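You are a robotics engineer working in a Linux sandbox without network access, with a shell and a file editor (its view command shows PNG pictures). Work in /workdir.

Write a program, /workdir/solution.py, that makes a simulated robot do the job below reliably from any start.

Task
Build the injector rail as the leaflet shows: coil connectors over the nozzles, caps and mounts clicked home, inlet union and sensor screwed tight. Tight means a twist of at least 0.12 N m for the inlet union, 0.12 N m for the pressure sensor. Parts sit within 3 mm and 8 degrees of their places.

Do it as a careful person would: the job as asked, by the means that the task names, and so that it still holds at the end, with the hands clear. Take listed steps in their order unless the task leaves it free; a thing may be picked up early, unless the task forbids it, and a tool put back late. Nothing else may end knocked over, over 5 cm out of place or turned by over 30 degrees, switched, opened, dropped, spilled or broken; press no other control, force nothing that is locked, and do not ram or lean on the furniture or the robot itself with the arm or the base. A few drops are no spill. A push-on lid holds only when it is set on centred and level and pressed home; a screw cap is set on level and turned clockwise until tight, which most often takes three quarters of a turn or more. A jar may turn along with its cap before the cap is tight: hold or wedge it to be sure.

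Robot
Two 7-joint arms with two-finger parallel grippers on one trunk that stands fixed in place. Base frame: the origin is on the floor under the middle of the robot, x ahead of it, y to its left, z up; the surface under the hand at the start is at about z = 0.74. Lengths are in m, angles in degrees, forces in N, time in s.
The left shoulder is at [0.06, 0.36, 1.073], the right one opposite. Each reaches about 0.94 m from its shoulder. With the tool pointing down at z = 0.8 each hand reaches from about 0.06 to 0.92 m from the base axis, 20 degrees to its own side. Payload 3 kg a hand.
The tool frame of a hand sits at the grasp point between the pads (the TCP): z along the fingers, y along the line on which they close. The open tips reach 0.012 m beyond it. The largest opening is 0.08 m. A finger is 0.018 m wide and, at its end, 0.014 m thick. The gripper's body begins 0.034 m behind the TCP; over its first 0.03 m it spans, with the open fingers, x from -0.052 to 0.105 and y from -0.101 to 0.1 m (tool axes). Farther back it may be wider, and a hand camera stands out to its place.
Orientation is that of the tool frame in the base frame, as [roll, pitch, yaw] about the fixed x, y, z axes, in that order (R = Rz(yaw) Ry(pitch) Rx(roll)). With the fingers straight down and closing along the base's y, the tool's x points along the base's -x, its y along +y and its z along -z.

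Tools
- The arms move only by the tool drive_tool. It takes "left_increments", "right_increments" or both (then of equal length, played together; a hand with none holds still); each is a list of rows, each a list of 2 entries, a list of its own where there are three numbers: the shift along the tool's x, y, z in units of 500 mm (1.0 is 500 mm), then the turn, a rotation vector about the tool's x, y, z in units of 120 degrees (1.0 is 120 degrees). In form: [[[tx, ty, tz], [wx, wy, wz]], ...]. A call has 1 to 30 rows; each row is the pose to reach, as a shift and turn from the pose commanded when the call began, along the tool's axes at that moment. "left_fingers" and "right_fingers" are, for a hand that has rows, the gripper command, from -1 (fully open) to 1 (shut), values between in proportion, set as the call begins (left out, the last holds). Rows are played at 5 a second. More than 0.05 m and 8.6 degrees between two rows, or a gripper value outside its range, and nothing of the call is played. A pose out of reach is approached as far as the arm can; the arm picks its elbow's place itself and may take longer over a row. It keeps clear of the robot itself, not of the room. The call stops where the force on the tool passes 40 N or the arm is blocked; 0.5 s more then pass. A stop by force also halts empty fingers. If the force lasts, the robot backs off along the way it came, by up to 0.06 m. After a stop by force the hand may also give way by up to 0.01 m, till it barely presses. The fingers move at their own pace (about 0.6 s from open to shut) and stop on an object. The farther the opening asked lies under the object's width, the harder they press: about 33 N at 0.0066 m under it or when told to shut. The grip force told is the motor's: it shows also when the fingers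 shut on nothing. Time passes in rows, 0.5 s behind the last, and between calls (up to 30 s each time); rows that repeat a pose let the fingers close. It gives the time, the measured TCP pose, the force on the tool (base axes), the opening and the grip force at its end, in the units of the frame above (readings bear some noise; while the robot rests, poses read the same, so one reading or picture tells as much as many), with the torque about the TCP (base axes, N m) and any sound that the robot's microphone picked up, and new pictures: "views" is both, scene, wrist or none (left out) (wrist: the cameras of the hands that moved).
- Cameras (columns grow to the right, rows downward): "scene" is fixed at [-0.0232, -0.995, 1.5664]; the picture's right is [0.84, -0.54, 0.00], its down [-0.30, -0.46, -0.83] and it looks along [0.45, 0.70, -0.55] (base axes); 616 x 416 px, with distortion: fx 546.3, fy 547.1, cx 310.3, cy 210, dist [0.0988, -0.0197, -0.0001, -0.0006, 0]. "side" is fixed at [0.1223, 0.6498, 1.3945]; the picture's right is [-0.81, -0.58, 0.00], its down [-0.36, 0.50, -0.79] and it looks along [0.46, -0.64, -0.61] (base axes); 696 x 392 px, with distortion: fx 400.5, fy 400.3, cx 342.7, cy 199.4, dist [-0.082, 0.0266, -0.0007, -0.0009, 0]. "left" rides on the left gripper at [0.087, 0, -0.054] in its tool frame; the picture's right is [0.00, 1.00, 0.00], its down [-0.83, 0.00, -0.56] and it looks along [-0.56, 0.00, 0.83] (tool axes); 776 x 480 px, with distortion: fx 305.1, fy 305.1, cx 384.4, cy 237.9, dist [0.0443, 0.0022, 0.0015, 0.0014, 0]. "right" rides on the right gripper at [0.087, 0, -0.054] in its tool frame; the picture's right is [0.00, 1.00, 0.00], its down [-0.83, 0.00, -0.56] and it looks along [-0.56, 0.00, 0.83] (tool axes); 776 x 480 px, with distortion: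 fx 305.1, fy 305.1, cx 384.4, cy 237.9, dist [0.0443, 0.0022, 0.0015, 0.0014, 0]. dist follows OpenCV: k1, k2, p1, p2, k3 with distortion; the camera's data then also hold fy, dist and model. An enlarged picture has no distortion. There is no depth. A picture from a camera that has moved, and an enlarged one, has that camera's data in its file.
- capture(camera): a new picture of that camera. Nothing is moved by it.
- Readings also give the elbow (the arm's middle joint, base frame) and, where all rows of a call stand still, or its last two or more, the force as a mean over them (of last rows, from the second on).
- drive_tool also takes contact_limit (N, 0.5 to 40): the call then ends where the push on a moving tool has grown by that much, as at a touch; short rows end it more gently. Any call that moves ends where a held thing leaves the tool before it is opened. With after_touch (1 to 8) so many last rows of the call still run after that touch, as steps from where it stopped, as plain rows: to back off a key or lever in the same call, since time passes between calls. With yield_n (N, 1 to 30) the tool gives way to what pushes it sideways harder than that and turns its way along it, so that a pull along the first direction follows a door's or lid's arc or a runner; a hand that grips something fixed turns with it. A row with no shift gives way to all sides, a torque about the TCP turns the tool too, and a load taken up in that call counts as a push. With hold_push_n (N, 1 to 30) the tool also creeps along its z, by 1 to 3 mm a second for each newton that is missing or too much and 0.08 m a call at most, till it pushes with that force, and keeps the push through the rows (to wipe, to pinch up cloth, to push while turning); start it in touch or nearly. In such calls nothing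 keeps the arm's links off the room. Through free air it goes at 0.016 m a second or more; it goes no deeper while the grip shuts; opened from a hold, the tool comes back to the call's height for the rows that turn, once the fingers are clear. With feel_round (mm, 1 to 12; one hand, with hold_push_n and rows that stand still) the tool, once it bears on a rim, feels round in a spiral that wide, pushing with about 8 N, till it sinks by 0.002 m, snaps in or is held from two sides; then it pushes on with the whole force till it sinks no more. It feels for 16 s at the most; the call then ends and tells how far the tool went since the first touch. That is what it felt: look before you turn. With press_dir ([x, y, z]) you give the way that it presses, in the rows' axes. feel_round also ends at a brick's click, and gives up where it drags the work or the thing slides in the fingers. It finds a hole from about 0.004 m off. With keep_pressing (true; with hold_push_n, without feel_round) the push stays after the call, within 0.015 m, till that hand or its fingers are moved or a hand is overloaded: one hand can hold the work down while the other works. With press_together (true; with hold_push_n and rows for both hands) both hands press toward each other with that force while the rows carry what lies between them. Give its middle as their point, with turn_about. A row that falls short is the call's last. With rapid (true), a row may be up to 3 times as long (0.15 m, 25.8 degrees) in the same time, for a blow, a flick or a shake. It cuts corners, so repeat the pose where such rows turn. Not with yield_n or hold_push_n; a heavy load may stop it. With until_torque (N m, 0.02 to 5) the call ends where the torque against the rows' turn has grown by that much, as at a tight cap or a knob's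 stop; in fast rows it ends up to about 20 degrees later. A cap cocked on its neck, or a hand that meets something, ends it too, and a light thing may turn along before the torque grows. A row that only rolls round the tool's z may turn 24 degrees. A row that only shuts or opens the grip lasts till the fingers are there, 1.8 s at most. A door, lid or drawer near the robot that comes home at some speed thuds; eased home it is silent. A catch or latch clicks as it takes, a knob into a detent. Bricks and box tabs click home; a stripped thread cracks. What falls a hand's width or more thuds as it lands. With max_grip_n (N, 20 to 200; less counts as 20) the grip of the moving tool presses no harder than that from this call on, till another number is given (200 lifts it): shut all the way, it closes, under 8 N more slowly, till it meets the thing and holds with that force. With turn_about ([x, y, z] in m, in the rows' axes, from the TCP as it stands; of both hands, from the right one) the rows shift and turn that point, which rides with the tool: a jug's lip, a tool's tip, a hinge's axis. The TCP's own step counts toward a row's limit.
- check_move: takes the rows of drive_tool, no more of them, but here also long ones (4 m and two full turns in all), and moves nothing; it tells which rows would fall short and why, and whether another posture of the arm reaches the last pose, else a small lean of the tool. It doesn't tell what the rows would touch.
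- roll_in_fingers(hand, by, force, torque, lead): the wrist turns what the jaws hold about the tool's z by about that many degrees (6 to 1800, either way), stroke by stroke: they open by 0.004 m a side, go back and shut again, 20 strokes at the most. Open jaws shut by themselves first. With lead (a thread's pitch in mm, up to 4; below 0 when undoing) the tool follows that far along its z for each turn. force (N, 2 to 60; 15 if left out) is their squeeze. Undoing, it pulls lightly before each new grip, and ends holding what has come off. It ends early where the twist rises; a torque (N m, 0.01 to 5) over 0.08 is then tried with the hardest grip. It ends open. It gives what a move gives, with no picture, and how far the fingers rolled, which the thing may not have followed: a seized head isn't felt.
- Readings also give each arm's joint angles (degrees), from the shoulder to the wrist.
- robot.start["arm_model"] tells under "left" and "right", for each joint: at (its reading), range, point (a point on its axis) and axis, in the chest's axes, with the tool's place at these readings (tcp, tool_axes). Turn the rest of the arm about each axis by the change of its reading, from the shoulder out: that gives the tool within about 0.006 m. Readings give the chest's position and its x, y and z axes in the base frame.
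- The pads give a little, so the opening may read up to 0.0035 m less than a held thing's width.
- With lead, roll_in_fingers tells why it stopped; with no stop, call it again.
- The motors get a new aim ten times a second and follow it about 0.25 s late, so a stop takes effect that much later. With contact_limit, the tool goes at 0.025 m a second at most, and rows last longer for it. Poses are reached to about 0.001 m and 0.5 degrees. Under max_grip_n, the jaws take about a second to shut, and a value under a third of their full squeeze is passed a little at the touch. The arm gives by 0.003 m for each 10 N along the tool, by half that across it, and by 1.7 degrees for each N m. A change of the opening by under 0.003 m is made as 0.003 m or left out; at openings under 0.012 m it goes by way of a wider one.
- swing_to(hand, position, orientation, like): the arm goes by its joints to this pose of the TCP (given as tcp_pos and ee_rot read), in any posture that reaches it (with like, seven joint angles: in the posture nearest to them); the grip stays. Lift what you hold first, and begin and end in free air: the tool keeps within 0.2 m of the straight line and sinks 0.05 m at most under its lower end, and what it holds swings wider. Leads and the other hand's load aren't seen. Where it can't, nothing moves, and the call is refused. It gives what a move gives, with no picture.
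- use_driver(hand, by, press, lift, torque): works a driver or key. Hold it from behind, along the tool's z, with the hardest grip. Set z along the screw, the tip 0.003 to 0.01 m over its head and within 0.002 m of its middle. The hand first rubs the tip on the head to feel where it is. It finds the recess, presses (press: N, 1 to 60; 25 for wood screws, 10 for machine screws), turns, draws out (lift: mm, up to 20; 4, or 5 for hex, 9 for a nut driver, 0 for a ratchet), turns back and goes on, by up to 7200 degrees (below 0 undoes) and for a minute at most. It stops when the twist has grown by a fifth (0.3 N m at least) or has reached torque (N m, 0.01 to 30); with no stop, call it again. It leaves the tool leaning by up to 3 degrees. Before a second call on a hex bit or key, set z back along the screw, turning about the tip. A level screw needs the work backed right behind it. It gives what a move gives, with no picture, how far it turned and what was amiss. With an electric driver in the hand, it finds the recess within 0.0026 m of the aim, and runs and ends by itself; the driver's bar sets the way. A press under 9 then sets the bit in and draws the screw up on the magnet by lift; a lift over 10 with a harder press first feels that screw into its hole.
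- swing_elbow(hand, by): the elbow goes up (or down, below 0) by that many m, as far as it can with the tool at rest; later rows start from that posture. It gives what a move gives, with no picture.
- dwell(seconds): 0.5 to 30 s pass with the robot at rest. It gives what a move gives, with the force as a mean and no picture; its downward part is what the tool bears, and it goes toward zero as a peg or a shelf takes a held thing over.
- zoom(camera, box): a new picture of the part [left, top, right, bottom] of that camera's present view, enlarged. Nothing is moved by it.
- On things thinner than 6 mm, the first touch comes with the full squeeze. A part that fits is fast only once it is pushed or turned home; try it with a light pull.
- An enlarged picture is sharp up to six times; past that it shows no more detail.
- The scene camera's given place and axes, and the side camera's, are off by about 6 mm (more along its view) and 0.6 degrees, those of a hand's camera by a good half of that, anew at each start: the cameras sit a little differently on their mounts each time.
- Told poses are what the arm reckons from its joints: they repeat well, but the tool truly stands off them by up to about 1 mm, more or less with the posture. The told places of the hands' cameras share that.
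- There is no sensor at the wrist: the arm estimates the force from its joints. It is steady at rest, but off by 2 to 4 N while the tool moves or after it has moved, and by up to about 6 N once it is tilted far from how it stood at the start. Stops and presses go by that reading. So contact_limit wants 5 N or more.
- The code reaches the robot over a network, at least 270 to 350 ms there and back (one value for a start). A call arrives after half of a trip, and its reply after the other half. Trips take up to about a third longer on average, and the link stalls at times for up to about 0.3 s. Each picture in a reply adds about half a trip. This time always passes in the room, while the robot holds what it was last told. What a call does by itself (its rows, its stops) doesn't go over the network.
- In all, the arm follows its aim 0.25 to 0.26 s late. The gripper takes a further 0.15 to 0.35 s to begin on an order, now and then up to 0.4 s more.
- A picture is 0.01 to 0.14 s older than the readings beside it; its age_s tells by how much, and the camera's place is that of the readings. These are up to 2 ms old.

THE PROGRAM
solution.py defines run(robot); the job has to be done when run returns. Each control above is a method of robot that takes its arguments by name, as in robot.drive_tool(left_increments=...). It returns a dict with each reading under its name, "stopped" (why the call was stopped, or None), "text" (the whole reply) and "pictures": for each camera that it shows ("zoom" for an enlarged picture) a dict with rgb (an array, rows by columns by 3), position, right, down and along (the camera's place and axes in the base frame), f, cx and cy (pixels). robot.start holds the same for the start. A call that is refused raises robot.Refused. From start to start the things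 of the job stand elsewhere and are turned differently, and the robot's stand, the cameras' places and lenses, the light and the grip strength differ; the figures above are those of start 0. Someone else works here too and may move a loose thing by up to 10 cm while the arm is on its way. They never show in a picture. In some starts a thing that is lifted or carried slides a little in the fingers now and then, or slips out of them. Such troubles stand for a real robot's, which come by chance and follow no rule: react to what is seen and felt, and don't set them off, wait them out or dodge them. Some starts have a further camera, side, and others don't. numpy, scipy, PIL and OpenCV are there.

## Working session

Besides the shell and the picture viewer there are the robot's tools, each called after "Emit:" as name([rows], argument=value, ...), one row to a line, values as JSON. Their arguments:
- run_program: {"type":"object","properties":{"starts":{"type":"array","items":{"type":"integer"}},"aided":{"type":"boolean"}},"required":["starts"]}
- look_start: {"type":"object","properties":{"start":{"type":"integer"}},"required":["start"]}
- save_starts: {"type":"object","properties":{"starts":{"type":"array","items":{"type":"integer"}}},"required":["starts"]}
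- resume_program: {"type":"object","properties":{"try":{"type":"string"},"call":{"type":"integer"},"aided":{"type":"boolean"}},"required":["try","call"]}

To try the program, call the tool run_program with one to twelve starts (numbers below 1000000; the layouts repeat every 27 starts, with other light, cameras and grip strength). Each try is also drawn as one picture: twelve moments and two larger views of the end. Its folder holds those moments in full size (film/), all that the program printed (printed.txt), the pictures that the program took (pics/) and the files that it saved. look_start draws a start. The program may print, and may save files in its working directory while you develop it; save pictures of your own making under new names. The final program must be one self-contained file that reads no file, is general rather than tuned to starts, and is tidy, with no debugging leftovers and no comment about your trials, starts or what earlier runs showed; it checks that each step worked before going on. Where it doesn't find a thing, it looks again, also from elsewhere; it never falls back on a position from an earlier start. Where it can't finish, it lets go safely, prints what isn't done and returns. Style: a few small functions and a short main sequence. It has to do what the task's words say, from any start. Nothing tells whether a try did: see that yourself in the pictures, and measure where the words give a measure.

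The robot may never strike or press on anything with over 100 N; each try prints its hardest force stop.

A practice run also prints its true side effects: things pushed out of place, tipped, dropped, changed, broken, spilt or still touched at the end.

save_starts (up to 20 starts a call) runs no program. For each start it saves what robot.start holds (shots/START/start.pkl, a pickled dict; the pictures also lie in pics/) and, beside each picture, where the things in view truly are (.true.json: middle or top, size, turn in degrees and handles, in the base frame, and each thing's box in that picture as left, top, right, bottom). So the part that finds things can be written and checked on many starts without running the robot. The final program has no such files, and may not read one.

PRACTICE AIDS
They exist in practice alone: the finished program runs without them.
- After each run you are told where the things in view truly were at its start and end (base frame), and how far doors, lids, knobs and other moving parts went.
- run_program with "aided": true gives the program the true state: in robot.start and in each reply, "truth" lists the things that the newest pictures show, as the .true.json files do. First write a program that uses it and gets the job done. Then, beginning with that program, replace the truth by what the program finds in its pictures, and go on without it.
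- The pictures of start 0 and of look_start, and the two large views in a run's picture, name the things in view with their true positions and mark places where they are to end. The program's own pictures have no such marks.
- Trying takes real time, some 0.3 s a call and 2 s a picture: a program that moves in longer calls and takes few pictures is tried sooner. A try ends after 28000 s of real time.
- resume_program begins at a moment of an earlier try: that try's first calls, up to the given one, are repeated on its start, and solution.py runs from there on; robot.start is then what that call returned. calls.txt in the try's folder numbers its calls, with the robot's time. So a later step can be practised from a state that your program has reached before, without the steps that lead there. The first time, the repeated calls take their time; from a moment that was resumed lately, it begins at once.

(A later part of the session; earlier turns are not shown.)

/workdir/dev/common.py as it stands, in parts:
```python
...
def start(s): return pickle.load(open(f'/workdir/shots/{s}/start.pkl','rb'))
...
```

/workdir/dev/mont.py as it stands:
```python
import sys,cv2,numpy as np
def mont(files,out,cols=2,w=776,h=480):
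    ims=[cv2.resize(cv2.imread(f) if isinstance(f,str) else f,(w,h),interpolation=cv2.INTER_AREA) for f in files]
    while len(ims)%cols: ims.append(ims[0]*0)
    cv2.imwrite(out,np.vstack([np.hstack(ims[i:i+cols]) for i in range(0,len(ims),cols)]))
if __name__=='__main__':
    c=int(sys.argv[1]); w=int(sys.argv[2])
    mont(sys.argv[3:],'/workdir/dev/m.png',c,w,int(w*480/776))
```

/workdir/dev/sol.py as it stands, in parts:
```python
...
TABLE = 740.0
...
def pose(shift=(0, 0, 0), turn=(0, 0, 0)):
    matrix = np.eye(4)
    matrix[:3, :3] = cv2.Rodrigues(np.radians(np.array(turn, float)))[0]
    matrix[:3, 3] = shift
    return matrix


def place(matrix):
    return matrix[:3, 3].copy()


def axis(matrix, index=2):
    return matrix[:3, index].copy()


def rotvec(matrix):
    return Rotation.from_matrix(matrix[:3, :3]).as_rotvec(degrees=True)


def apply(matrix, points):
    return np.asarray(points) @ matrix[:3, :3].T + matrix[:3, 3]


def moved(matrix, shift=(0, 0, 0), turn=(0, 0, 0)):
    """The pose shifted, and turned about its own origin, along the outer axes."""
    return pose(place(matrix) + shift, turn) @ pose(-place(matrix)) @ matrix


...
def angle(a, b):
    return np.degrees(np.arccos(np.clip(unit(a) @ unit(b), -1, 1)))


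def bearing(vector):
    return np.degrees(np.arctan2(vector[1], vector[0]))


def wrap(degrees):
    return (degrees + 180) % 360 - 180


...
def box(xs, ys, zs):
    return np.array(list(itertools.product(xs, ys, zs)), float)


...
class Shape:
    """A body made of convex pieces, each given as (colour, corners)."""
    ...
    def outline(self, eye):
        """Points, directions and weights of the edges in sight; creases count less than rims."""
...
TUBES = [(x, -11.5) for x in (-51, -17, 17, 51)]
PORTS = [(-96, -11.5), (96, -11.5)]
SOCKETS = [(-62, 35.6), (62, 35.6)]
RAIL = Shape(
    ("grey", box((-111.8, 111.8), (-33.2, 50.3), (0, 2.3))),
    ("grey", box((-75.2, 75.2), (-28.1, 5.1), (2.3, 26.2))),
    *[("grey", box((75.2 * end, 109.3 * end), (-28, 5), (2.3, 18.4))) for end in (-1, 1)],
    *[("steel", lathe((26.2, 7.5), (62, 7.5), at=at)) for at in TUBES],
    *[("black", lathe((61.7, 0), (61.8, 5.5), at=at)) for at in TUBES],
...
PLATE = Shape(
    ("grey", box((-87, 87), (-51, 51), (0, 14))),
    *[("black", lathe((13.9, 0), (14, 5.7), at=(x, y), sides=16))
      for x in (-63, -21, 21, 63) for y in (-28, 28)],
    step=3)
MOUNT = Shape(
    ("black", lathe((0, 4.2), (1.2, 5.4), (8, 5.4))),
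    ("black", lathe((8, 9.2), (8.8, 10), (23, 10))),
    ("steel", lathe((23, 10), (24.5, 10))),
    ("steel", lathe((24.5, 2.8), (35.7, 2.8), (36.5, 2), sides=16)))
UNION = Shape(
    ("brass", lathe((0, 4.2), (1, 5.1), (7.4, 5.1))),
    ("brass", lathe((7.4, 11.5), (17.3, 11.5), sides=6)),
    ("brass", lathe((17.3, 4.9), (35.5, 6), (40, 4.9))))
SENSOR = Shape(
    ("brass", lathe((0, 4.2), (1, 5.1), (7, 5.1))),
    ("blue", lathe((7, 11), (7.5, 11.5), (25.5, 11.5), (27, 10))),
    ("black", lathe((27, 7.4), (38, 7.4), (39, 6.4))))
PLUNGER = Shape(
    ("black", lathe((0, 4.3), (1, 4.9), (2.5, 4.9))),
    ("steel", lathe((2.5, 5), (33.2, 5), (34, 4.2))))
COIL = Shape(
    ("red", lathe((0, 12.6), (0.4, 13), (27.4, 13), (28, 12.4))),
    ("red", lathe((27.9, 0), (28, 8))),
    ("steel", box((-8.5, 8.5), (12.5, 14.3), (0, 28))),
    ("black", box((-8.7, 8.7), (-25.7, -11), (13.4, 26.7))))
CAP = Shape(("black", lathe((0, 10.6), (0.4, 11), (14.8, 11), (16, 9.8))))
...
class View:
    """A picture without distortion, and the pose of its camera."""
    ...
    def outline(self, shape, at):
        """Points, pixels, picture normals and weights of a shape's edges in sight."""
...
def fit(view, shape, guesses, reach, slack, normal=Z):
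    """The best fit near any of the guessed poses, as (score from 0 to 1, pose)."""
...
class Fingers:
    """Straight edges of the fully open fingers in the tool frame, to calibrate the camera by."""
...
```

```bash
cd /workdir/dev && cat > x1.py <<'E'

import time
np.set_printoptions(precision=1,suppress=True,linewidth=170)
SH={'rail body':RAIL,'plunger':PLUNGER,'injector coil':COIL,'rubber mount':MOUNT,'inlet union':UNION,'pressure sensor':SENSOR,'coil cap':CAP}
def down(p,yaw=0,pitch=0): return pose(p,yaw*Z)@pose(turn=(180-pitch)*Y)
def rests(sh):
    if sh in(MOUNT,SENSOR): R=[pose(turn=90*X)]
    elif sh is UNION: R=[pose(turn=100.5*X)@pose(turn=30*Z)]
    else: R=[np.eye(4)]
    out=[]
    for r in R:
        m=apply(r,sh.middle); out.append(moved(r,(-m[0],-m[1],TABLE-apply(r,sh.corners)[:,2].min()-1.5*(sh is UNION))))
    return out
def guesses(sh,p):
    st={PLUNGER:360,CAP:360,RAIL:4,PLATE:4}.get(sh,10)
    return [pose((p[0],p[1],0),y*Z)@r for r in rests(sh) for y in range(0,360,st)]
N=[0]
def snap(v,*items,tag=''):
    im=v.rgb.copy()
    for sh,at in items:
        for u in v.outline(sh,at)[1]: cv2.circle(im,tuple((u*16).round().astype(int)),12,(0,255,0),-1,cv2.LINE_AA,4)
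    N[0]+=1; cv2.imwrite(f'v{N[0]:03d}{tag}.jpg',im[...,::-1])
    import pickle; pickle.dump((v.rgb,v.focal,v.centre,v.camera,[at for _,at in items]),open(f'v{N[0]:03d}{tag}.pkl','wb'))
def jaws(op):
    g=op/2
    return Shape(*[("black",P*[1,s,1]) for s in(-1,1) for P in(box((-9,9),(g,g+15),(-6,12.4)),np.vstack([box((-9,9),(g+8,g+15),(-6,)),box((-10.5,10.5),(g+12,g+26),(-22,-34))]))],step=6)
class Arm:
    def __init__(s,robot,name):
        s.robot=robot; s.name=name; s.side=1 if name=='left' else -1; s.read(robot.start); s.yaw=0
        p=robot.start['pictures'][name]; T=np.eye(4); T[:3,:3]=Rotation.from_matrix(np.column_stack([p['right'],p['down'],p['along']])).as_matrix(); T[:3,3]=np.array(p['position'])*1000
        s.mount=inv(s.tcp)@T; s.lens=p
    def read(s,o):
        n=s.name; s.o=o; s.tcp=pose(np.array(o[n+'_tcp_pos'])*1000,Rotation.from_euler('xyz',o[n+'_ee_rot'],degrees=True).as_rotvec(degrees=True)); s.op=o[n+'_opening']*1000
    def st(s,tag):
        o=s.o;h=s.name
        print(tag,h[0],'t',o['clock'],place(s.tcp)-TABLE*Z,o[h+'_ee_rot'],'F',o[h+'_contact_force'],'M',o[h+'_moment'],'op',round(s.op,1),o[h+'_finger_force'],'stop',o['stopped'],[l for l in o['text'].split('\n') if not l.startswith(('left_','right_','chest','clock','left joints','right joints'))])
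    def drive(s,goal,op=None,step=45,hold=2,**kw):
        D=inv(s.tcp)@goal; d,w=place(D),rotvec(D); n=int(max(1,np.ceil(norm(d)/step),np.ceil(norm(w)/8)))
        rows=[[list(d*k/n/500),list(w*k/n/120)] for k in range(1,n+1)]; rows+=[rows[-1]]*hold
        a={s.name+'_increments':rows}
        if op is not None: a[s.name+'_fingers']=1-op/40
        s.read(s.robot.drive_tool(**a,**kw))
    def go(s,goal,op=None):
        az=bearing(place(goal)-[60,360*s.side,0]); c=az-45*s.side; yaw=c+wrap(bearing(axis(goal,1))-90-c)
        z=max(860,goal[2,3])
        if s.tcp[2,3]<855: s.drive(moved(s.tcp,(860-s.tcp[2,3])*Z),hold=0)
        hi=moved(goal,(z-goal[2,3])*Z)
        if abs(yaw-s.yaw)>160: s.drive(down((place(hi)+place(s.tcp))/2,(yaw+s.yaw)/2),hold=0)
        s.yaw=yaw; s.drive(hi,op)
        if z>goal[2,3]: s.drive(goal,step=25)
    def zoom(s,box,tool=False):
        p=s.robot.zoom(camera=s.name,box=[int(round(x)) for x in box])['pictures']['zoom']
        return View(p['rgb'],p['f'],(p['cx'],p['cy']),s.mount if tool else s.tcp@s.mount)
    def look(s,c,r):
        q=apply(inv(s.tcp@s.mount),c); u=q[:2]/q[2]*310+[384,238]; hw=np.array([388,240])/np.clip(240/(r/q[2]*310),1,6); u=np.clip(u,hw,[776,480]-hw)
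        v=s.zoom([*(u-hw),*(u+hw)]); v.screens=[(jaws(s.op),s.tcp)]; return v
    def cal(s):
        s.go(down((400,250*s.side,900),0,-30))
        sc,F=Fingers().find([s.zoom(b,1) for b in([20,310,295,480],[474,310,749,480])]); s.mount=inv(F)@s.mount; print('cal',sc); s.park()
    def park(s): s.go(down((380,400*s.side,980)))
    def find(s,sh,c):
        s.go(down((c[0]+10,c[1],870)),op=80); v=s.look(c,sh.radius+12)
        sc,at=fit(v,sh,guesses(sh,c),12,(2,2,.7,.3,.3,5)); print('found',sc); return at
    def inhand(s,sh,G):
        at=s.tcp@G; v=s.look(apply(at,sh.middle),sh.radius+6)
        sc,a2=fit(v,sh,[at],4,(1.5,1.5,1.5,3,3,3),axis(s.tcp,1)); snap(v,(sh,a2),tag='hand'); G2=inv(s.tcp)@a2
        print('inhand',round(sc,2),place(G2)-place(G),rotvec(G2@inv(G))); return G2
    def pick(s,sh,at,g,w):
        s.go(moved(g,45*Z),op=w+14); s.drive(g,step=15); s.drive(s.tcp,op=0,hold=1); s.st('shut'); G=inv(s.tcp)@at
        s.drive(moved(s.tcp,100*Z),step=30); s.st('lift'); G[1,3]=0 if sh is not COIL else G[1,3]; return s.inhand(sh,G)
    def hover(s,sh,G,rail,xy,z,turn):
        for k in range(2):
            tgt=rail@pose((*xy,z+6)); g=down((0,0,0),bearing(axis(rail,0))+turn)
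            cur=g@G; g=pose(turn=np.degrees(np.cross(axis(cur),Z)))@g; g=moved(g,place(tgt)-place(g@G))
            if k: print('corr',place(g)-place(s.tcp)); s.drive(g); print('left',place(g)-place(s.tcp)); break
            s.go(g); G=s.inhand(sh,G)
            v=s.look(place(tgt),60); v.screens.append((sh,s.tcp@G)); sc,r2=fit(v,RAIL,[rail],8,(2,2,.7,.2,.2,2)); snap(v,(RAIL,r2),tag='rail'); print('rail',round(sc,2),place(r2)-place(rail),rotvec(r2@inv(rail))); rail=r2
        return g,G,rail
def run(robot):
    T=robot.start['truth']; R,L=Arm(robot,'right'),Arm(robot,'left')
    P=lambda n:[np.array(t['centre'])*1000 for t in T if t['name']==n]
    R.cal(); L.cal(); rail=L.find(RAIL,P('rail body')[0]); L.park()
    for sh,c,xy,z,gz,tz,w,dep in[(MOUNT,P('rubber mount')[0],SOCKETS[0],12,7,29,20,8),(SENSOR,P('pressure sensor')[0],PORTS[1],27.3,10,34,23,7),(UNION,P('inlet union')[0],PORTS[0],27.3,10,33,20,7)]:
        at=R.find(sh,c); p=apply(at,(0,0,gz)); p[2]=TABLE+14.5
        G=R.pick(sh,at,down(p,bearing(axis(at))),w)
        R.go(down((500,0,980),90,45)); G=R.inhand(sh,G); at=R.tcp@G
        tk=down(apply(at,(0,0,tz)),-90,angle(axis(at),Z))
        L.go(tk@pose(-90*Z),op=w+16); L.drive(tk@pose(-25*Z),step=20)
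        v=L.look(apply(at,sh.middle),32); v.screens.append((jaws(R.op),R.tcp)); sc,a2=fit(v,sh,[at],6,(2,2,2,1,1,1),axis(v.camera)); snap(v,(sh,a2),tag='take'); print('taker sees',round(sc,2),place(a2)-place(at))
        tk=moved(tk,place(a2)-place(at)); L.drive(tk,step=5,contact_limit=6); L.st('at'); L.drive(L.tcp,op=0,hold=1); L.st('shut'); G=inv(L.tcp)@a2; G[1,3]=0
        R.read(L.o); R.st('giver'); R.drive(R.tcp,op=w+16,hold=1); R.drive(R.tcp@pose(-60*Z),step=20); R.park(); L.read(R.o); G=L.inhand(sh,G)
        g,G,rail=L.hover(sh,G,rail,xy,z,90 if sh is not MOUNT else 0)
        L.drive(moved(g,-(6+dep+2)*Z),step=2,contact_limit=8); L.st('touch'); print('depth',z-apply(inv(rail)@L.tcp@G,(0,0,0))[2])
        if sh is MOUNT:
            L.drive(L.tcp,hold=6,hold_push_n=28); L.st('press'); print('depth',z-apply(inv(rail)@L.tcp@G,(0,0,0))[2]); G=L.inhand(sh,G); print('depth',z-apply(inv(rail)@L.tcp@G,(0,0,0))[2])
            L.drive(L.tcp,op=w+10,hold=1)
        else:
            for k in range(3):
                L.read(robot.roll_in_fingers(hand='left',by=900,force=20,torque=0.18,lead=1.5)); L.st('roll'); print('depth',z-apply(inv(rail)@L.tcp@G,(0,0,0))[2])
                G=L.inhand(sh,G); print('depth',z-apply(inv(rail)@L.tcp@G,(0,0,0))[2])
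                if 'twist' in L.o['text'] or 'tight' in L.o['text']: break
        L.drive(moved(L.tcp,60*Z),step=20); v=L.look(apply(rail,(*xy,z)),70); snap(v,(sh,rail@pose((*xy,z-dep))),(RAIL,rail),tag='done'); L.park()
    for A,sh,c,gz,w,dep in[(R,PLUNGER,P('plunger')[0],31,10,17),(L,COIL,P('injector coil')[2],25,40,36),(L,CAP,P('coil cap')[1],15,22,8)]:
        at=A.find(sh,c)
        G=A.pick(sh,at,down(apply(at,(0,-5.7*(sh is COIL),gz)),bearing(axis(at,0))),w)
        xy,z=TUBES[1],62
        g,G,rail=A.hover(sh,G,rail,xy,z,0)
        A.drive(moved(g,-(6+dep+2*(sh is not PLUNGER))*Z),step=2,contact_limit=8); A.st('touch'); print('depth',z-apply(inv(rail)@A.tcp@G,(0,0,0))[2])
        if sh is CAP:
            A.drive(A.tcp,hold=6,hold_push_n=28); A.st('press'); print('depth',z-apply(inv(rail)@A.tcp@G,(0,0,0))[2])
        G=A.inhand(sh,G); print('depth',z-apply(inv(rail)@A.tcp@G,(0,0,0))[2])
        A.drive(A.tcp,op=w+10,hold=1); A.st('open')
        A.drive(moved(A.tcp,40*Z),step=20); v=A.look(apply(rail,(*xy,z)),40); snap(v,(RAIL,rail),tag='done'); A.park()
E
cat sol.py x1.py > ../solution.py
```

```text
(no output)
```

Emit:
run_program(starts=[0], aided=true)

```text
start 0: the program crashed; ended at 130 s after 70 calls; force stops 0; side effects: rail sensor is still touched; picture: runs/008_start0/film.png
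truly, at the start (base frame, m): rail body middle [0.608, -0.02, 0.771], turned -92.0 degrees; plunger middle [0.4, -0.248, 0.757], turned 163.0 degrees; injector coil middle [0.708, 0.144, 0.754], turned -87.0 degrees; plunger middle [0.694, 0.011, 0.757], turned 56.0 degrees; injector coil middle [0.604, 0.277, 0.754], turned 137.0 degrees; plunger middle [0.496, -0.176, 0.757], turned -101.0 degrees; injector coil middle [0.474, 0.093, 0.754], turned -145.0 degrees; plunger middle [0.742, -0.058, 0.757], turned 126.0 degrees; injector coil middle [0.455, 0.368, 0.754], turned -171.0 degrees; rubber mount middle [0.566, -0.413, 0.75], turned -110.0 degrees; rubber mount middle [0.742, -0.102, 0.75], turned 34.0 degrees; inlet union middle [0.774, -0.223, 0.749], turned -34.0 degrees; pressure sensor middle [0.731, -0.298, 0.751], turned 66.0 degrees; coil cap middle [0.621, 0.341, 0.748], turned 110.0 degrees; coil cap middle [0.529, 0.17, 0.748], turned -32.0 degrees; coil cap middle [0.548, 0.374, 0.748], turned -34.0 degrees
truly, at the end (base frame, m): rail body middle [0.608, -0.019, 0.771], turned -91.0 degrees; plunger middle [0.4, -0.248, 0.757], turned 163.0 degrees; injector coil middle [0.708, 0.144, 0.754], turned -87.0 degrees; plunger middle [0.694, 0.011, 0.757], turned 56.0 degrees; injector coil middle [0.604, 0.277, 0.754], turned 137.0 degrees; plunger middle [0.496, -0.176, 0.757], turned -101.0 degrees; injector coil middle [0.474, 0.093, 0.754], turned -145.0 degrees; plunger middle [0.742, -0.058, 0.757], turned 126.0 degrees; injector coil middle [0.455, 0.368, 0.754], turned -171.0 degrees; rubber mount middle [0.645, 0.042, 0.763], turned -91.0 degrees; rubber mount middle [0.742, -0.102, 0.75], turned 34.0 degrees; inlet union middle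 [0.774, -0.223, 0.749], turned -34.0 degrees; pressure sensor middle [0.538, -0.1, 0.859], turned -10.0 degrees; coil cap middle [0.621, 0.341, 0.748], turned 110.0 degrees; coil cap middle [0.529, 0.17, 0.748], turned -32.0 degrees; coil cap middle [0.548, 0.374, 0.748], turned -34.0 degrees
ch l t 70.3 [645.2  41.5  35.1] [179.5, 0.4, 88.0] F [1.2, 0.2, 0.8] M [-0.05, 0.01, 0.16] op 19.1 33.2 stop stopped in row 10 (left hand): the force on the tool changed by as much as was asked; the commanded pose now lies on the row's line, as far along as the tool got ["stopped in row 10 (left hand): the force on the tool changed by as much as was asked; the commanded pose now lies on the row's line, as far along as the tool got"]
depth 5.8211012179080655
press l t 72.7 [646.   41.4  33.4] [179.3, 0.6, 88.0] F [-7.3, 4.4, 28.4] M [-0.13, 0.24, 0.13] op 19.1 32.6 stop None ['heard: snap']
depth 7.516404857403138
inhand 0.6 [ 0.3 -0.1 -0.6] [ 0.2  0.4 -0. ]
depth 6.885842877625198
found 0.7603564109741782
shut r t 95.5 [ 727.8 -306.3   14.9] [-180.0, -0.1, -113.9] F [-2.5, 1.5, -1.3] M [-0.26, -0.43, 0.05] op 21.6 33.3 stop None []
lift r t 97.7 [ 727.2 -306.9  114.9] [-180.0, -0.1, -113.9] F [-1.7, -1.8, -2.7] M [0.28, -0.02, 0.08] op 21.6 32.4 stop None []
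inhand 0.72 [ 0.3 -0.2 -0.1] [ 0.  -0.  -0.5]
inhand 0.69 [-0.1 -0.   0.1] [ 0.  -0.2 -0.1]
taker sees 0.59 [0.7 0.1 0.1]
at l t 112.3 [499.7  17.9 255.2] [179.9, 44.5, 89.8] F [2.0, -0.1, -3.2] M [-0.45, 0.09, -0.05] op 38.9 0.1 stop None []
shut l t 114.0 [499.5  18.  255.2] [-180.0, 44.5, 89.8] F [0.6, 0.3, -3.1] M [-0.48, 0.06, -0.05] op 21.2 33.2 stop None []
giver r t 114.0 [499.3  -0.7 241.1] [-179.8, 45.2, -90.0] F [-2.1, -1.9, -0.6] M [0.01, -0.17, -0.08] op 21.6 33.0 stop None []
inhand 0.25 [-53.5  -0.9  42.7] [ 1.4 -0.2  0.2]
inhand 0.25 [ 94.2   1.1 -73.9] [0.3 0.3 0. ]
rail 0.56 [ 0.6  0.3 -0.4] [-0.  -0.1  0.2]
corr [ 98.2 -16.7 -97.8]
left [ 97.2 -16.9 -97.3]
Traceback (most recent call last):
  File "solution.py", line 521, in run
    L.drive(moved(g,-(6+dep+2)*Z),step=2,contact_limit=8); L.st('touch'); print('depth',z-apply(inv(rail)@L.tcp@G,(0,0,0))[2])
    ~~~~~~~^^^^^^^^^^^^^^^^^^^^^^^^^^^^^^^^^^^^^^^^^^^^^^
  File "solution.py", line 470, in drive
    s.read(s.robot.drive_tool(**a,**kw))
           ~~~~~~~~~~~~~~~~~~^^^^^^^^^^
Refused: the rows must be a list of 1 to 30 entries
```

```bash
cd /workdir/runs/008_start0 && cut -c1-200 printed.txt | head -24; python ../../dev/mont.py 3 620 v*.jpg; ls *.jpg
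```

```text
cal 0.8016563407189271
cal 0.7753272138469504
found 0.6756074486250163
found 0.7261777762198454
shut r t 33.2 [ 561.3 -422.7   14.4] [-179.9, -0.1, -109.2] F [-1.6, -1.3, -0.1] M [0.36, -0.07, 0.09] op 18.7 33.1 stop None []
lift r t 35.2 [ 561.1 -423.5  114.1] [179.8, 0.0, -109.2] F [-3.0, 0.6, 0.5] M [-0.14, -0.34, 0.03] op 18.7 32.9 stop None []
inhand 0.67 [ 0.5  0.1 -0.4] [0.1 0.4 0.1]
inhand 0.68 [ 0.1  0.  -0. ] [0.  0.1 0.3]
taker sees 0.59 [ 0.4 -0.8 -0. ]
at l t 50.1 [501.1  18.4 251.6] [-179.8, 45.0, 90.1] F [1.0, -2.3, -1.9] M [-0.25, 0.01, 0.12] op 35.6 0.2 stop None []
shut l t 51.9 [500.9  18.5 251.7] [-179.8, 45.0, 90.1] F [0.2, -2.5, -1.1] M [-0.18, 0.05, 0.11] op 19.1 32.8 stop None []
giver r t 51.9 [500.5   0.4 239.8] [-179.9, 45.0, -90.2] F [-0.7, -0.9, 0.8] M [-0.31, -0.06, -0.05] op 18.7 33.0 stop None []
inhand 0.65 [ 0.2 -0.2 -0. ] [-0.1  0.2  0. ]
inhand 0.65 [0. 0. 0.] [-0.   0.1  0. ]
rail 0.6 [-0.6 -0.2  0. ] [-0.1  0.2  0. ]
corr [-0.1  0.3 -0.2]
left [-0.1  0.3 -0.3]
touch l t 70.3 [645.2  41.5  35.1] [179.5, 0.4, 88.0] F [1.2, 0.2, 0.8] M [-0.05, 0.01, 0.16] op 19.1 33.2 stop stopped in row 10 (left hand): the force on the tool changed by as much as was asked; th
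depth 5.8211012179080655
press l t 72.7 [646.   41.4  33.4] [179.3, 0.6, 88.0] F [-7.3, 4.4, 28.4] M [-0.13, 0.24, 0.13] op 19.1 32.6 stop None ['heard: snap']
depth 7.516404857403138
inhand 0.6 [ 0.3 -0.1 -0.6] [ 0.2  0.4 -0. ]
depth 6.885842877625198
found 0.7603564109741782
v001hand.jpg
v002hand.jpg
v003take.jpg
v004hand.jpg
v005hand.jpg
v006rail.jpg
v007hand.jpg
v008done.jpg
v009hand.jpg
v010hand.jpg
v011take.jpg
v012hand.jpg
v013hand.jpg
v014rail.jpg
```

View /workdir/dev/m.png

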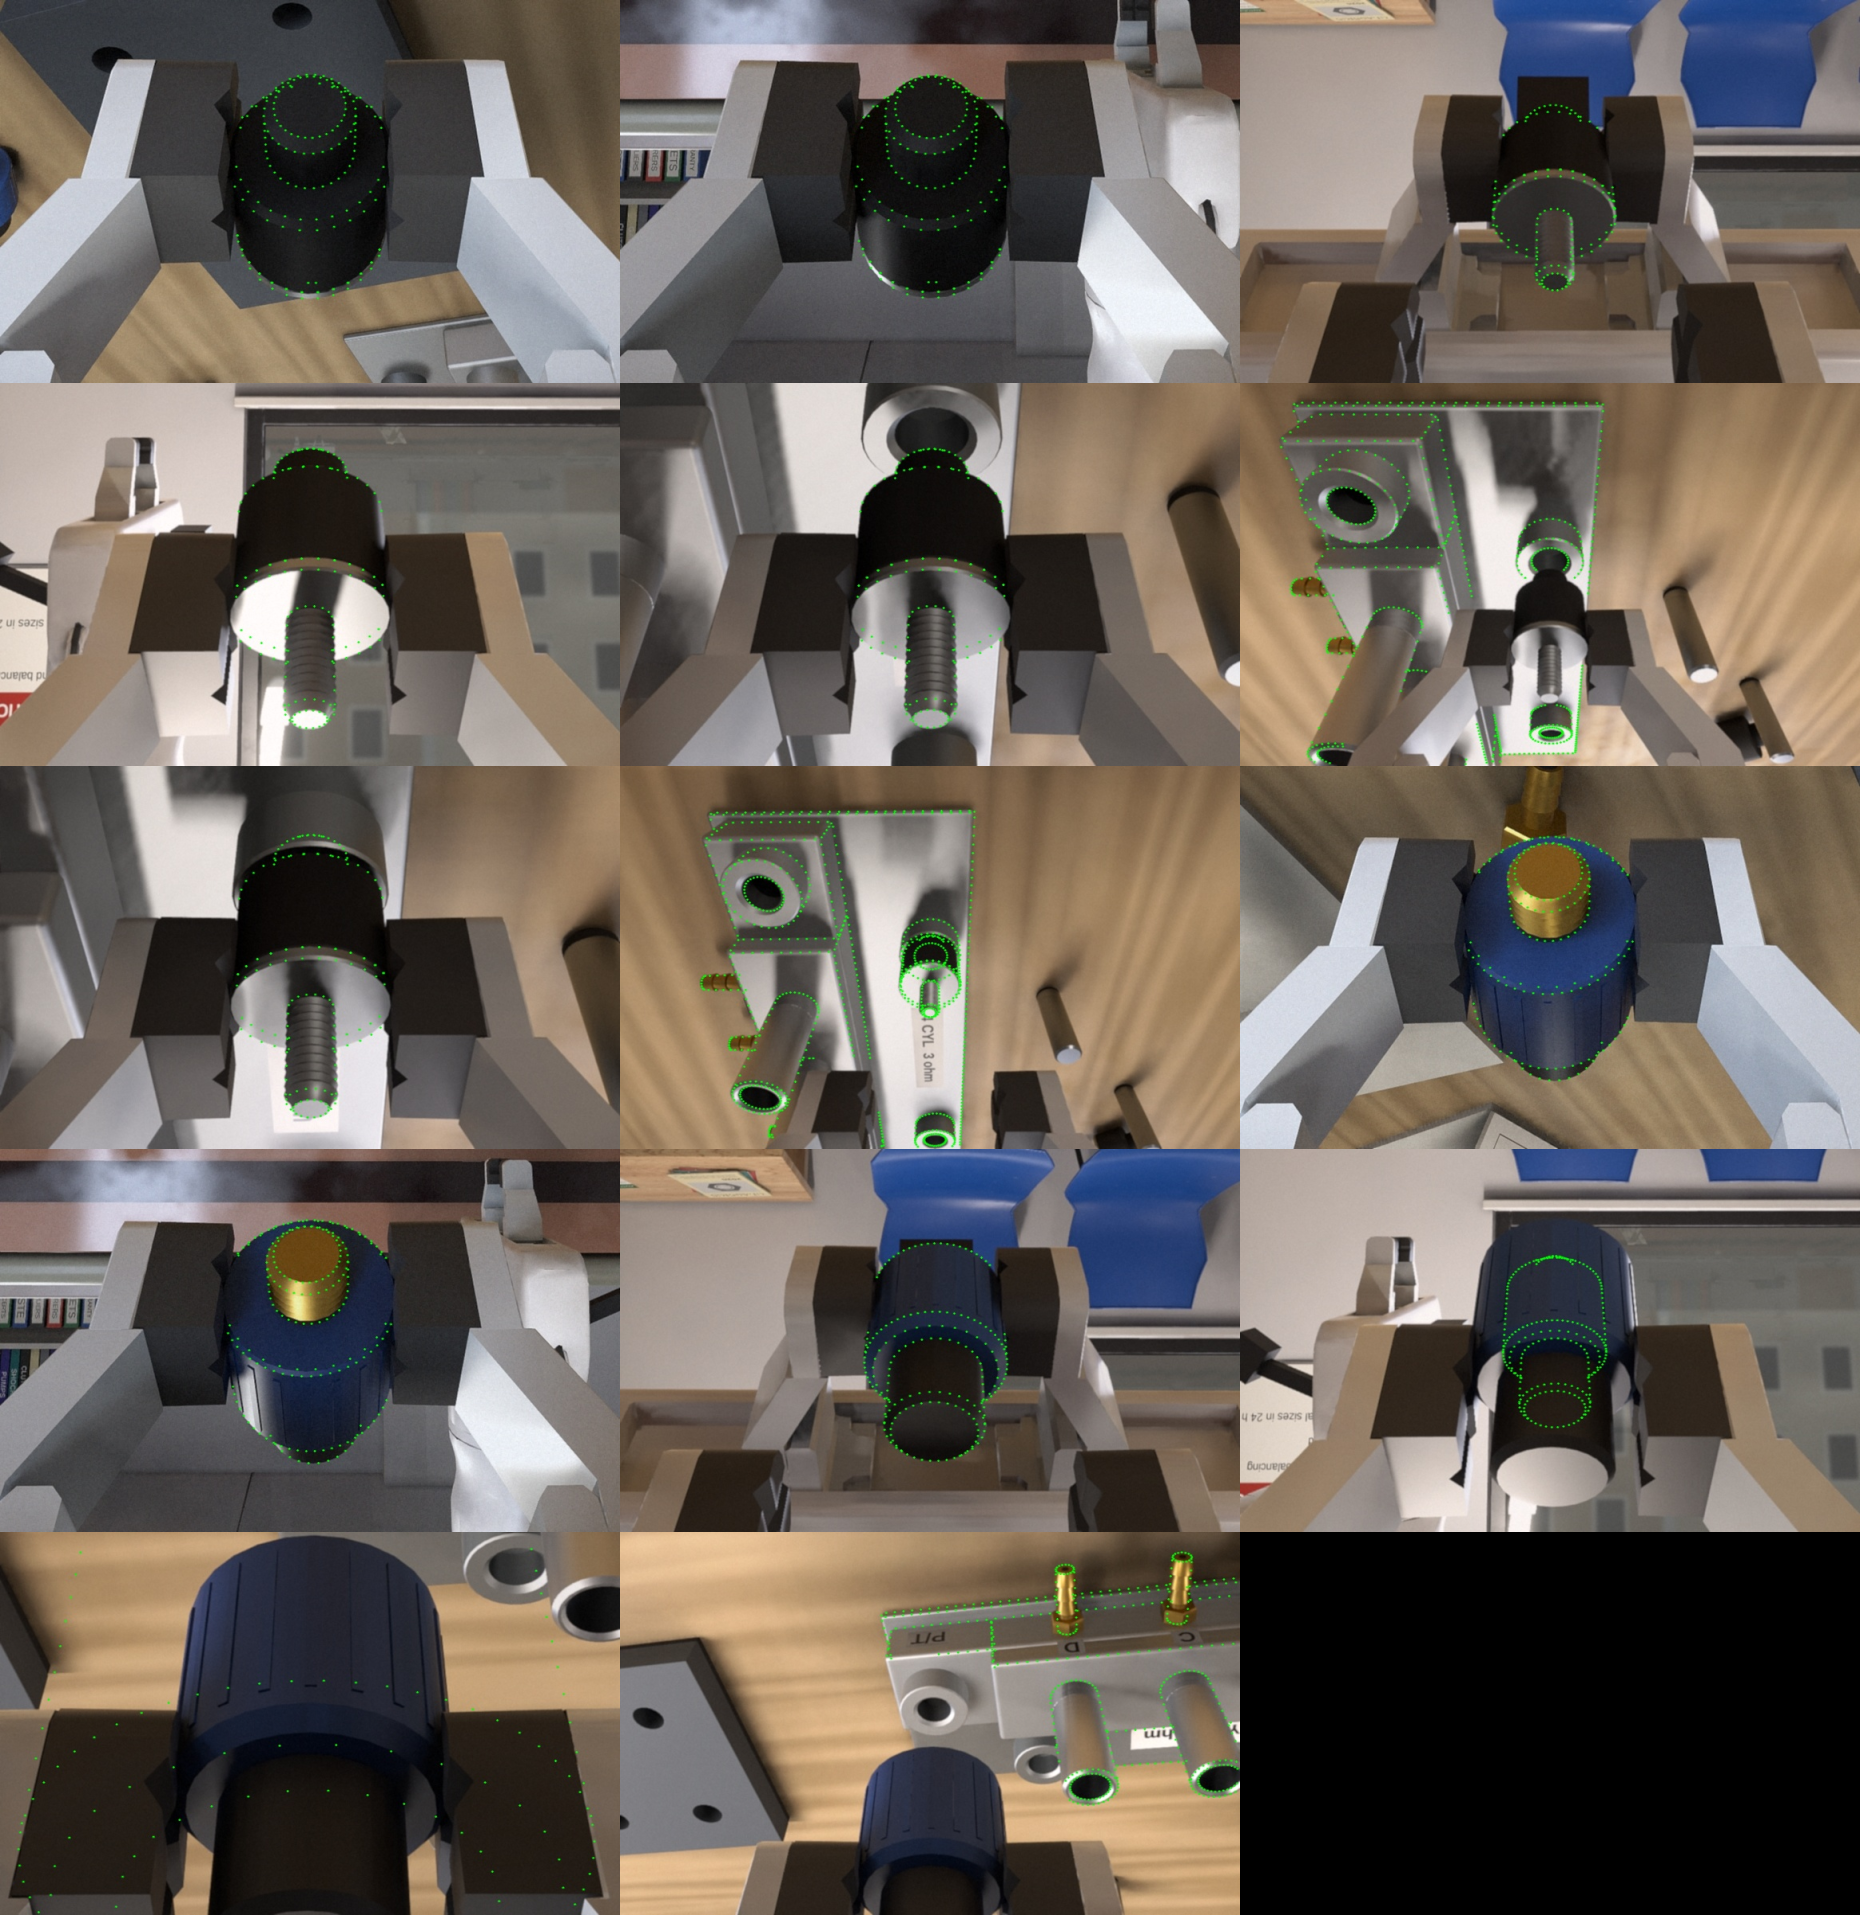

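```bash
cd /workdir/dev && sed -i 's/(1.5,1.5,1.5,3,3,3),axis(s.tcp,1))/(1.5,1.5,1.5,3,3,3),axis(v.camera))/; s/in\[(MOUNT,P(.rubber mount.)\[0\],SOCKETS\[0\],12,7,29,20,8),/in[/' x1.py && cat sol.py x1.py > ../solution.py
```

```text
(no output)
```

Emit:
run_program(starts=[0], aided=true)

```text
start 0: the program ran to its end; ended at 337 s after 140 calls; force stops 0; side effects: none; picture: runs/009_start0/film.png
truly, at the start (base frame, m): rail body middle [0.608, -0.02, 0.771], turned -92.0 degrees; plunger middle [0.4, -0.248, 0.757], turned 163.0 degrees; injector coil middle [0.708, 0.144, 0.754], turned -87.0 degrees; plunger middle [0.694, 0.011, 0.757], turned 56.0 degrees; injector coil middle [0.604, 0.277, 0.754], turned 137.0 degrees; plunger middle [0.496, -0.176, 0.757], turned -101.0 degrees; injector coil middle [0.474, 0.093, 0.754], turned -145.0 degrees; plunger middle [0.742, -0.058, 0.757], turned 126.0 degrees; injector coil middle [0.455, 0.368, 0.754], turned -171.0 degrees; rubber mount middle [0.566, -0.413, 0.75], turned -110.0 degrees; rubber mount middle [0.742, -0.102, 0.75], turned 34.0 degrees; inlet union middle [0.774, -0.223, 0.749], turned -34.0 degrees; pressure sensor middle [0.731, -0.298, 0.751], turned 66.0 degrees; coil cap middle [0.621, 0.341, 0.748], turned 110.0 degrees; coil cap middle [0.529, 0.17, 0.748], turned -32.0 degrees; coil cap middle [0.548, 0.374, 0.748], turned -34.0 degrees
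truly, at the end (base frame, m): rail body middle [0.609, -0.02, 0.771], turned -92.0 degrees; plunger middle [0.598, -0.003, 0.79], turned 71.0 degrees; injector coil middle [0.708, 0.144, 0.754], turned -87.0 degrees; plunger middle [0.694, 0.011, 0.757], turned 56.0 degrees; injector coil middle [0.604, 0.277, 0.754], turned 137.0 degrees; plunger middle [0.496, -0.176, 0.757], turned -101.0 degrees; injector coil middle [0.466, 0.027, 0.755], turned 47.0 degrees; plunger middle [0.742, -0.058, 0.757], turned 126.0 degrees; injector coil middle [0.455, 0.368, 0.754], turned -171.0 degrees; rubber mount middle [0.566, -0.413, 0.75], turned -110.0 degrees; rubber mount middle [0.742, -0.102, 0.75], turned 34.0 degrees; inlet union middle [0.774, -0.223, 0.749], turned -34.0 degrees; pressure sensor middle [0.593, -0.115, 0.781], turned -3.0 degrees; coil cap middle [0.621, 0.341, 0.748], turned 110.0 degrees; coil cap middle [0.598, -0.003, 0.803], turned -124.0 degrees; coil cap middle [0.548, 0.374, 0.748], turned -34.0 degrees
.24302838624037
open r t 255.9 [596.2  -3.4  75.7] [180.0, -0.3, 87.6] F [-2.2, -1.0, 0.5] M [-0.03, -0.2, 0.13] op 20.2 0.1 stop None []
found 0.6974863860562566
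shut l t 277.4 [473.6  92.7  24.9] [179.8, 0.2, 34.5] F [-0.1, -0.8, -0.7] M [0.03, -0.06, 0.16] op 39.6 32.9 stop None []
lift l t 279.5 [473.5  93.2 124.7] [179.8, 0.2, 34.5] F [2.1, -1.9, 0.2] M [0.08, 0.15, -0.08] op 39.6 32.7 stop None []
inhand 0.7 [ 0.1  0.1 -0.3] [ 0.4  0.1 -0.2]
inhand 0.66 [0.  0.1 0. ] [-0.2  0.1 -0.2]
rail 0.0 [-8.6 11.6  0. ] [-0.  0. -0.]
corr [-9.1 11.9  0.6]
left [ 0.1 -0.5 -0.4]
touch l t 289.1 [582.2   8.8  91.5] [179.5, 0.7, 87.8] F [1.3, -0.2, -0.9] M [-0.08, 0.06, 0.03] op 39.6 33.3 stop stopped in row 4 (left hand): the force on the tool changed by as much as was asked; the commanded pose now lies on the row's line, as far along as the tool got ["stopped in row 4 (left hand): the force on the tool changed by as much as was asked; the commanded pose now lies on the row's line, as far along as the tool got"]
depth -5.734834435159797
inhand 0.66 [ 0. -0.  0.] [0.  0.1 0. ]
depth -5.717582891385888
open l t 291.2 [582.1   8.8  91.5] [179.5, 0.7, 87.8] F [1.5, -0.4, -1.2] M [-0.07, 0.08, 0.03] op 49.7 0.1 stop None []
found 0.7669625063234784
shut l t 308.4 [528.6 169.1  15.1] [179.9, 0.1, 180.0] F [2.3, -2.3, -0.2] M [0.27, 0.24, 0.15] op 20.9 32.9 stop None []
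lift l t 310.6 [528.4 169.5 114.8] [179.9, 0.1, 180.0] F [3.1, -0.5, -1.4] M [-0.06, 0.1, 0.06] op 20.9 32.7 stop None []
inhand 0.79 [ 0.7 -0.   0. ] [ 0.3  0.3 -0. ]
inhand 0.78 [ 0.1  0.1 -0.1] [-0.2 -0.2  0. ]
rail 0.61 [  8.8 -11.    0.7] [ 0.   0.  -0.2]
corr [  8.7 -11.2   0.3]
left [ 0.1 -0.1 -0. ]
touch l t 323.5 [596.6  -2.6  71.6] [179.7, 0.1, 87.5] F [2.2, 0.4, 0.6] M [0.04, 0.07, 0.13] op 20.9 32.8 stop stopped in row 10 (left hand): the force on the tool changed by as much as was asked; the commanded pose now lies on the row's line, as far along as the tool got ["stopped in row 10 (left hand): the force on the tool changed by as much as was asked; the commanded pose now lies on the row's line, as far along as the tool got"]
depth 4.9582542707140504
press l t 325.8 [597.   -2.5  70.4] [179.6, 0.3, 87.5] F [-9.5, 5.1, 28.9] M [0.12, 0.1, 0.12] op 20.9 33.1 stop None ['heard: snap']
depth 6.159828491535976
inhand 0.78 [ 0.1 -0.1 -0.1] [ 0.3  0.5 -0. ]
depth 6.110885884773381
open l t 329.0 [597.6  -2.5  70.4] [179.5, 0.4, 87.5] F [1.1, 0.5, -0.2] M [-0.05, -0.02, 0.11] op 31.7 0.1 stop None []
```

```bash
cd /workdir/runs/009_start0 && sed 's/stop stopped in row.*/STOPPED/' printed.txt | cut -c1-420 | head -62; python ../../dev/mont.py 4 480 $(ls v*.jpg | sed -n '4,32p'); ls *.jpg | tr '\n' ' '
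```

```text
cal 0.7982004499932897
cal 0.7787008478316472
found 0.6667152501649303
found 0.7676049792818025
shut r t 33.4 [ 727.3 -306.8   15. ] [-179.9, -0.1, -114.1] F [-1.7, -1.3, -0.1] M [0.25, -0.29, 0.08] op 21.6 32.9 stop None []
lift r t 35.4 [ 727.3 -306.7  115.2] [-179.9, -0.1, -114.1] F [-2.1, 0.4, -1.2] M [-0.07, -0.12, 0.01] op 21.6 32.9 stop None []
inhand 0.71 [ 0.4 -0.1  0.2] [-0.  -0.1 -0.2]
inhand 0.7 [-0.1  0.   0.1] [ 0.1 -0.1 -0. ]
taker sees 0.59 [ 0.4 -0.5  0.2]
at l t 48.8 [499.9  18.8 253.4] [179.8, 44.4, 89.9] F [-0.3, 0.0, -3.0] M [-0.49, -0.05, 0.18] op 38.9 0.1 stop None []
shut l t 50.7 [499.8  18.8 253.4] [179.8, 44.4, 89.9] F [-0.8, -0.2, -3.2] M [-0.49, -0.06, 0.17] op 21.2 32.9 stop None []
giver r t 50.7 [499.9  -0.4 239.1] [-179.8, 45.1, -89.9] F [0.2, 0.3, -0.6] M [-0.17, 0.06, 0.42] op 21.6 33.0 stop None []
inhand 0.47 [0.2 0.2 0. ] [ 0.1 -0.1 -0.1]
inhand 0.66 [ 0.1 -0.1  0. ] [0.1 0.3 0. ]
rail 0.55 [ 0.3 -0.1  0.1] [-0.2 -0.  -0.2]
corr [-1.  -0.2 -0.2]
left [ 0.4  0.2 -0.3]
touch l t 70.1 [ 593.4 -115.9   59. ] [179.9, 0.0, 178.1] F [1.2, -1.8, 0.2] M [0.17, 0.05, 0.18] op 21.2 32.9 STOPPED
depth 2.6517674831179257
roll l t 122.0 [ 593.1 -115.7   56.5] [-179.5, 0.4, -2.7] F [1.7, -1.4, 0.1] M [0.09, 0.05, 0.11] op 34.6 0.0 stop None ['fingers rolled: 900.0', 'strokes: 6']
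depth 5.144348693895825
inhand 0.75 [ 0.6 -0.3  0.8] [-0.5  0.8  0.2]
depth 5.931308743485221
roll l t 149.4 [ 592.4 -114.9   55.7] [-179.2, -0.4, 27.2] F [0.7, -0.8, -1.2] M [0.05, -0.19, 0.11] op 34.6 0.1 stop the twist at the wrist rose to the torque asked for ['fingers rolled: 186.0', 'strokes: 3', 'stopped: the twist at the wrist rose to the torque asked for']
depth 6.714319446808741
inhand 0.72 [-0.3  0.5 -0.1] [-0.2 -0.7 -0.2]
depth 6.636185459690413
found 0.6559629692750494
shut r t 173.5 [ 779.9 -212.6  113.9] [179.1, 0.4, 33.6] F [-2.1, -0.8, -0.3] M [0.06, -0.2, 0.1] op 0.0 26.0 stop None []
lift r t 175.6 [ 780.2 -212.1  214.3] [179.1, 0.4, 33.6] F [-1.4, -1.1, -1.4] M [0.09, -0.11, 0.15] op 0.0 25.8 stop None []
inhand 0.05 [ 0.8 -1.7  0.4] [0.5 0.4 0.9]
inhand 0.06 [4.2 0.2 2.4] [1.4 0.8 1.5]
taker sees 0.09 [-0.5  0.3 -1.1]
at l t 191.1 [490.8  91.  174.1] [180.0, 60.6, 89.7] F [1.9, -1.9, -1.9] M [-0.26, 0.21, -0.06] op 34.6 0.0 stop None []
shut l t 192.8 [490.8  90.9 174.1] [180.0, 60.6, 89.7] F [2.0, -1.9, -1.6] M [-0.24, 0.23, -0.07] op 0.0 26.0 stop None []
giver r t 192.8 [500.3   0.1 241. ] [-180.0, 44.9, -89.9] F [-1.5, -1.4, -1.0] M [0.01, -0.2, -0.02] op 0.0 25.5 stop None []
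inhand 0.2 [-3.2 -2.8 -2.5] [ 1.  -0.  -0.4]
inhand 0.21 [4.  2.9 2.8] [ 1.1 -1.4  0. ]
rail 0.48 [-1.1  0.1  0.2] [ 0.1  0.1 -0.5]
corr [ 4.8 -2.   4.4]
left [-0.2 -0.2  0.4]
touch l t 212.5 [602.2  85.   49. ] [-162.9, 0.6, 177.9] F [2.1, 0.1, -1.0] M [-0.19, 0.19, 0.23] op 0.0 26.2 stop None []
depth 8.276286445595776
roll l t 215.0 [602.2  85.   49. ] [-162.9, 0.6, 177.9] F [2.0, -0.2, -1.2] M [-0.17, 0.18, 0.23] op 0.0 25.2 stop the jaws are shut, and hold nothing ['fingers rolled: 0.0', 'strokes: 0', 'stopped: the jaws are shut, and hold nothing']
depth 8.276286445595776
inhand 0.22 [-3.7 -1.7 -2.8] [-0.9 -1.9 -0.5]
depth 5.08858702823154
roll l t 218.1 [602.2  85.   49. ] [-162.9, 0.6, 177.9] F [2.2, -0.1, -1.2] M [-0.19, 0.19, 0.23] op 0.0 25.8 stop the jaws are shut, and hold nothing ['fingers rolled: 0.0', 'strokes: 0', 'stopped: the jaws are shut, and hold nothing']
depth 5.08858702823154
inhand 0.21 [-0.5  1.  -0.1] [-0.4 -2.4  0.4]
depth 5.242317719775034
roll l t 221.1 [602.2  85.   49. ] [-162.9, 0.6, 177.9] F [1.9, 0.2, -0.9] M [-0.2, 0.18, 0.26] op 0.0 26.1 stop the jaws are shut, and hold nothing ['fingers rolled: 0.0', 'strokes: 0', 'stopped: the jaws are shut, and hold nothing']
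depth 5.242317719775034
inhand 0.2 [-0.3  0.   0. ] [ 0.3 -1.7  0.3]
depth 5.265522193343315
found 0.761549713025405
shut r t 238.7 [ 400.5 -248.4   31.1] [179.8, 0.0, 180.0] F [-0.9, -2.1, -0.2] M [0.13, -0.1, 0.03] op 9.0 32.7 stop None []
lift r t 241.2 [ 399.8 -248.   131.2] [180.0, 0.0, -180.0] F [-2.9, -0.2, -1.0] M [0.06, -0.2, -0.14] op 9.0 33.2 stop None []
inhand 0.82 [0.2 0.  0.2] [-0.3 -0.4 -0. ]
inhand 0.74 [ 0.1 -0.  -0.1] [ 0.1 -0.1  0. ]
rail 0.67 [-0.5 -0.6 -1.3] [-0.1  0.2  0.1]
corr [-0.4  0.2 -1.3]
v001hand.jpg v002hand.jpg v003take.jpg v004hand.jpg v005hand.jpg v006rail.jpg v007hand.jpg v008hand.jpg v009done.jpg v010hand.jpg v011hand.jpg v012take.jpg v013hand.jpg v014hand.jpg v015rail.jpg v016hand.jpg v017hand.jpg v018hand.jpg v019done.jpg v020hand.jpg v021hand.jpg v022rail.jpg v023hand.jpg v024done.jpg v025hand.jpg v026hand.jpg v027rail.jpg v028hand.jpg v029done.jpg v030hand.jpg v031hand.jpg v032rail.jpg v033hand.jpg v034done.jpg 
```

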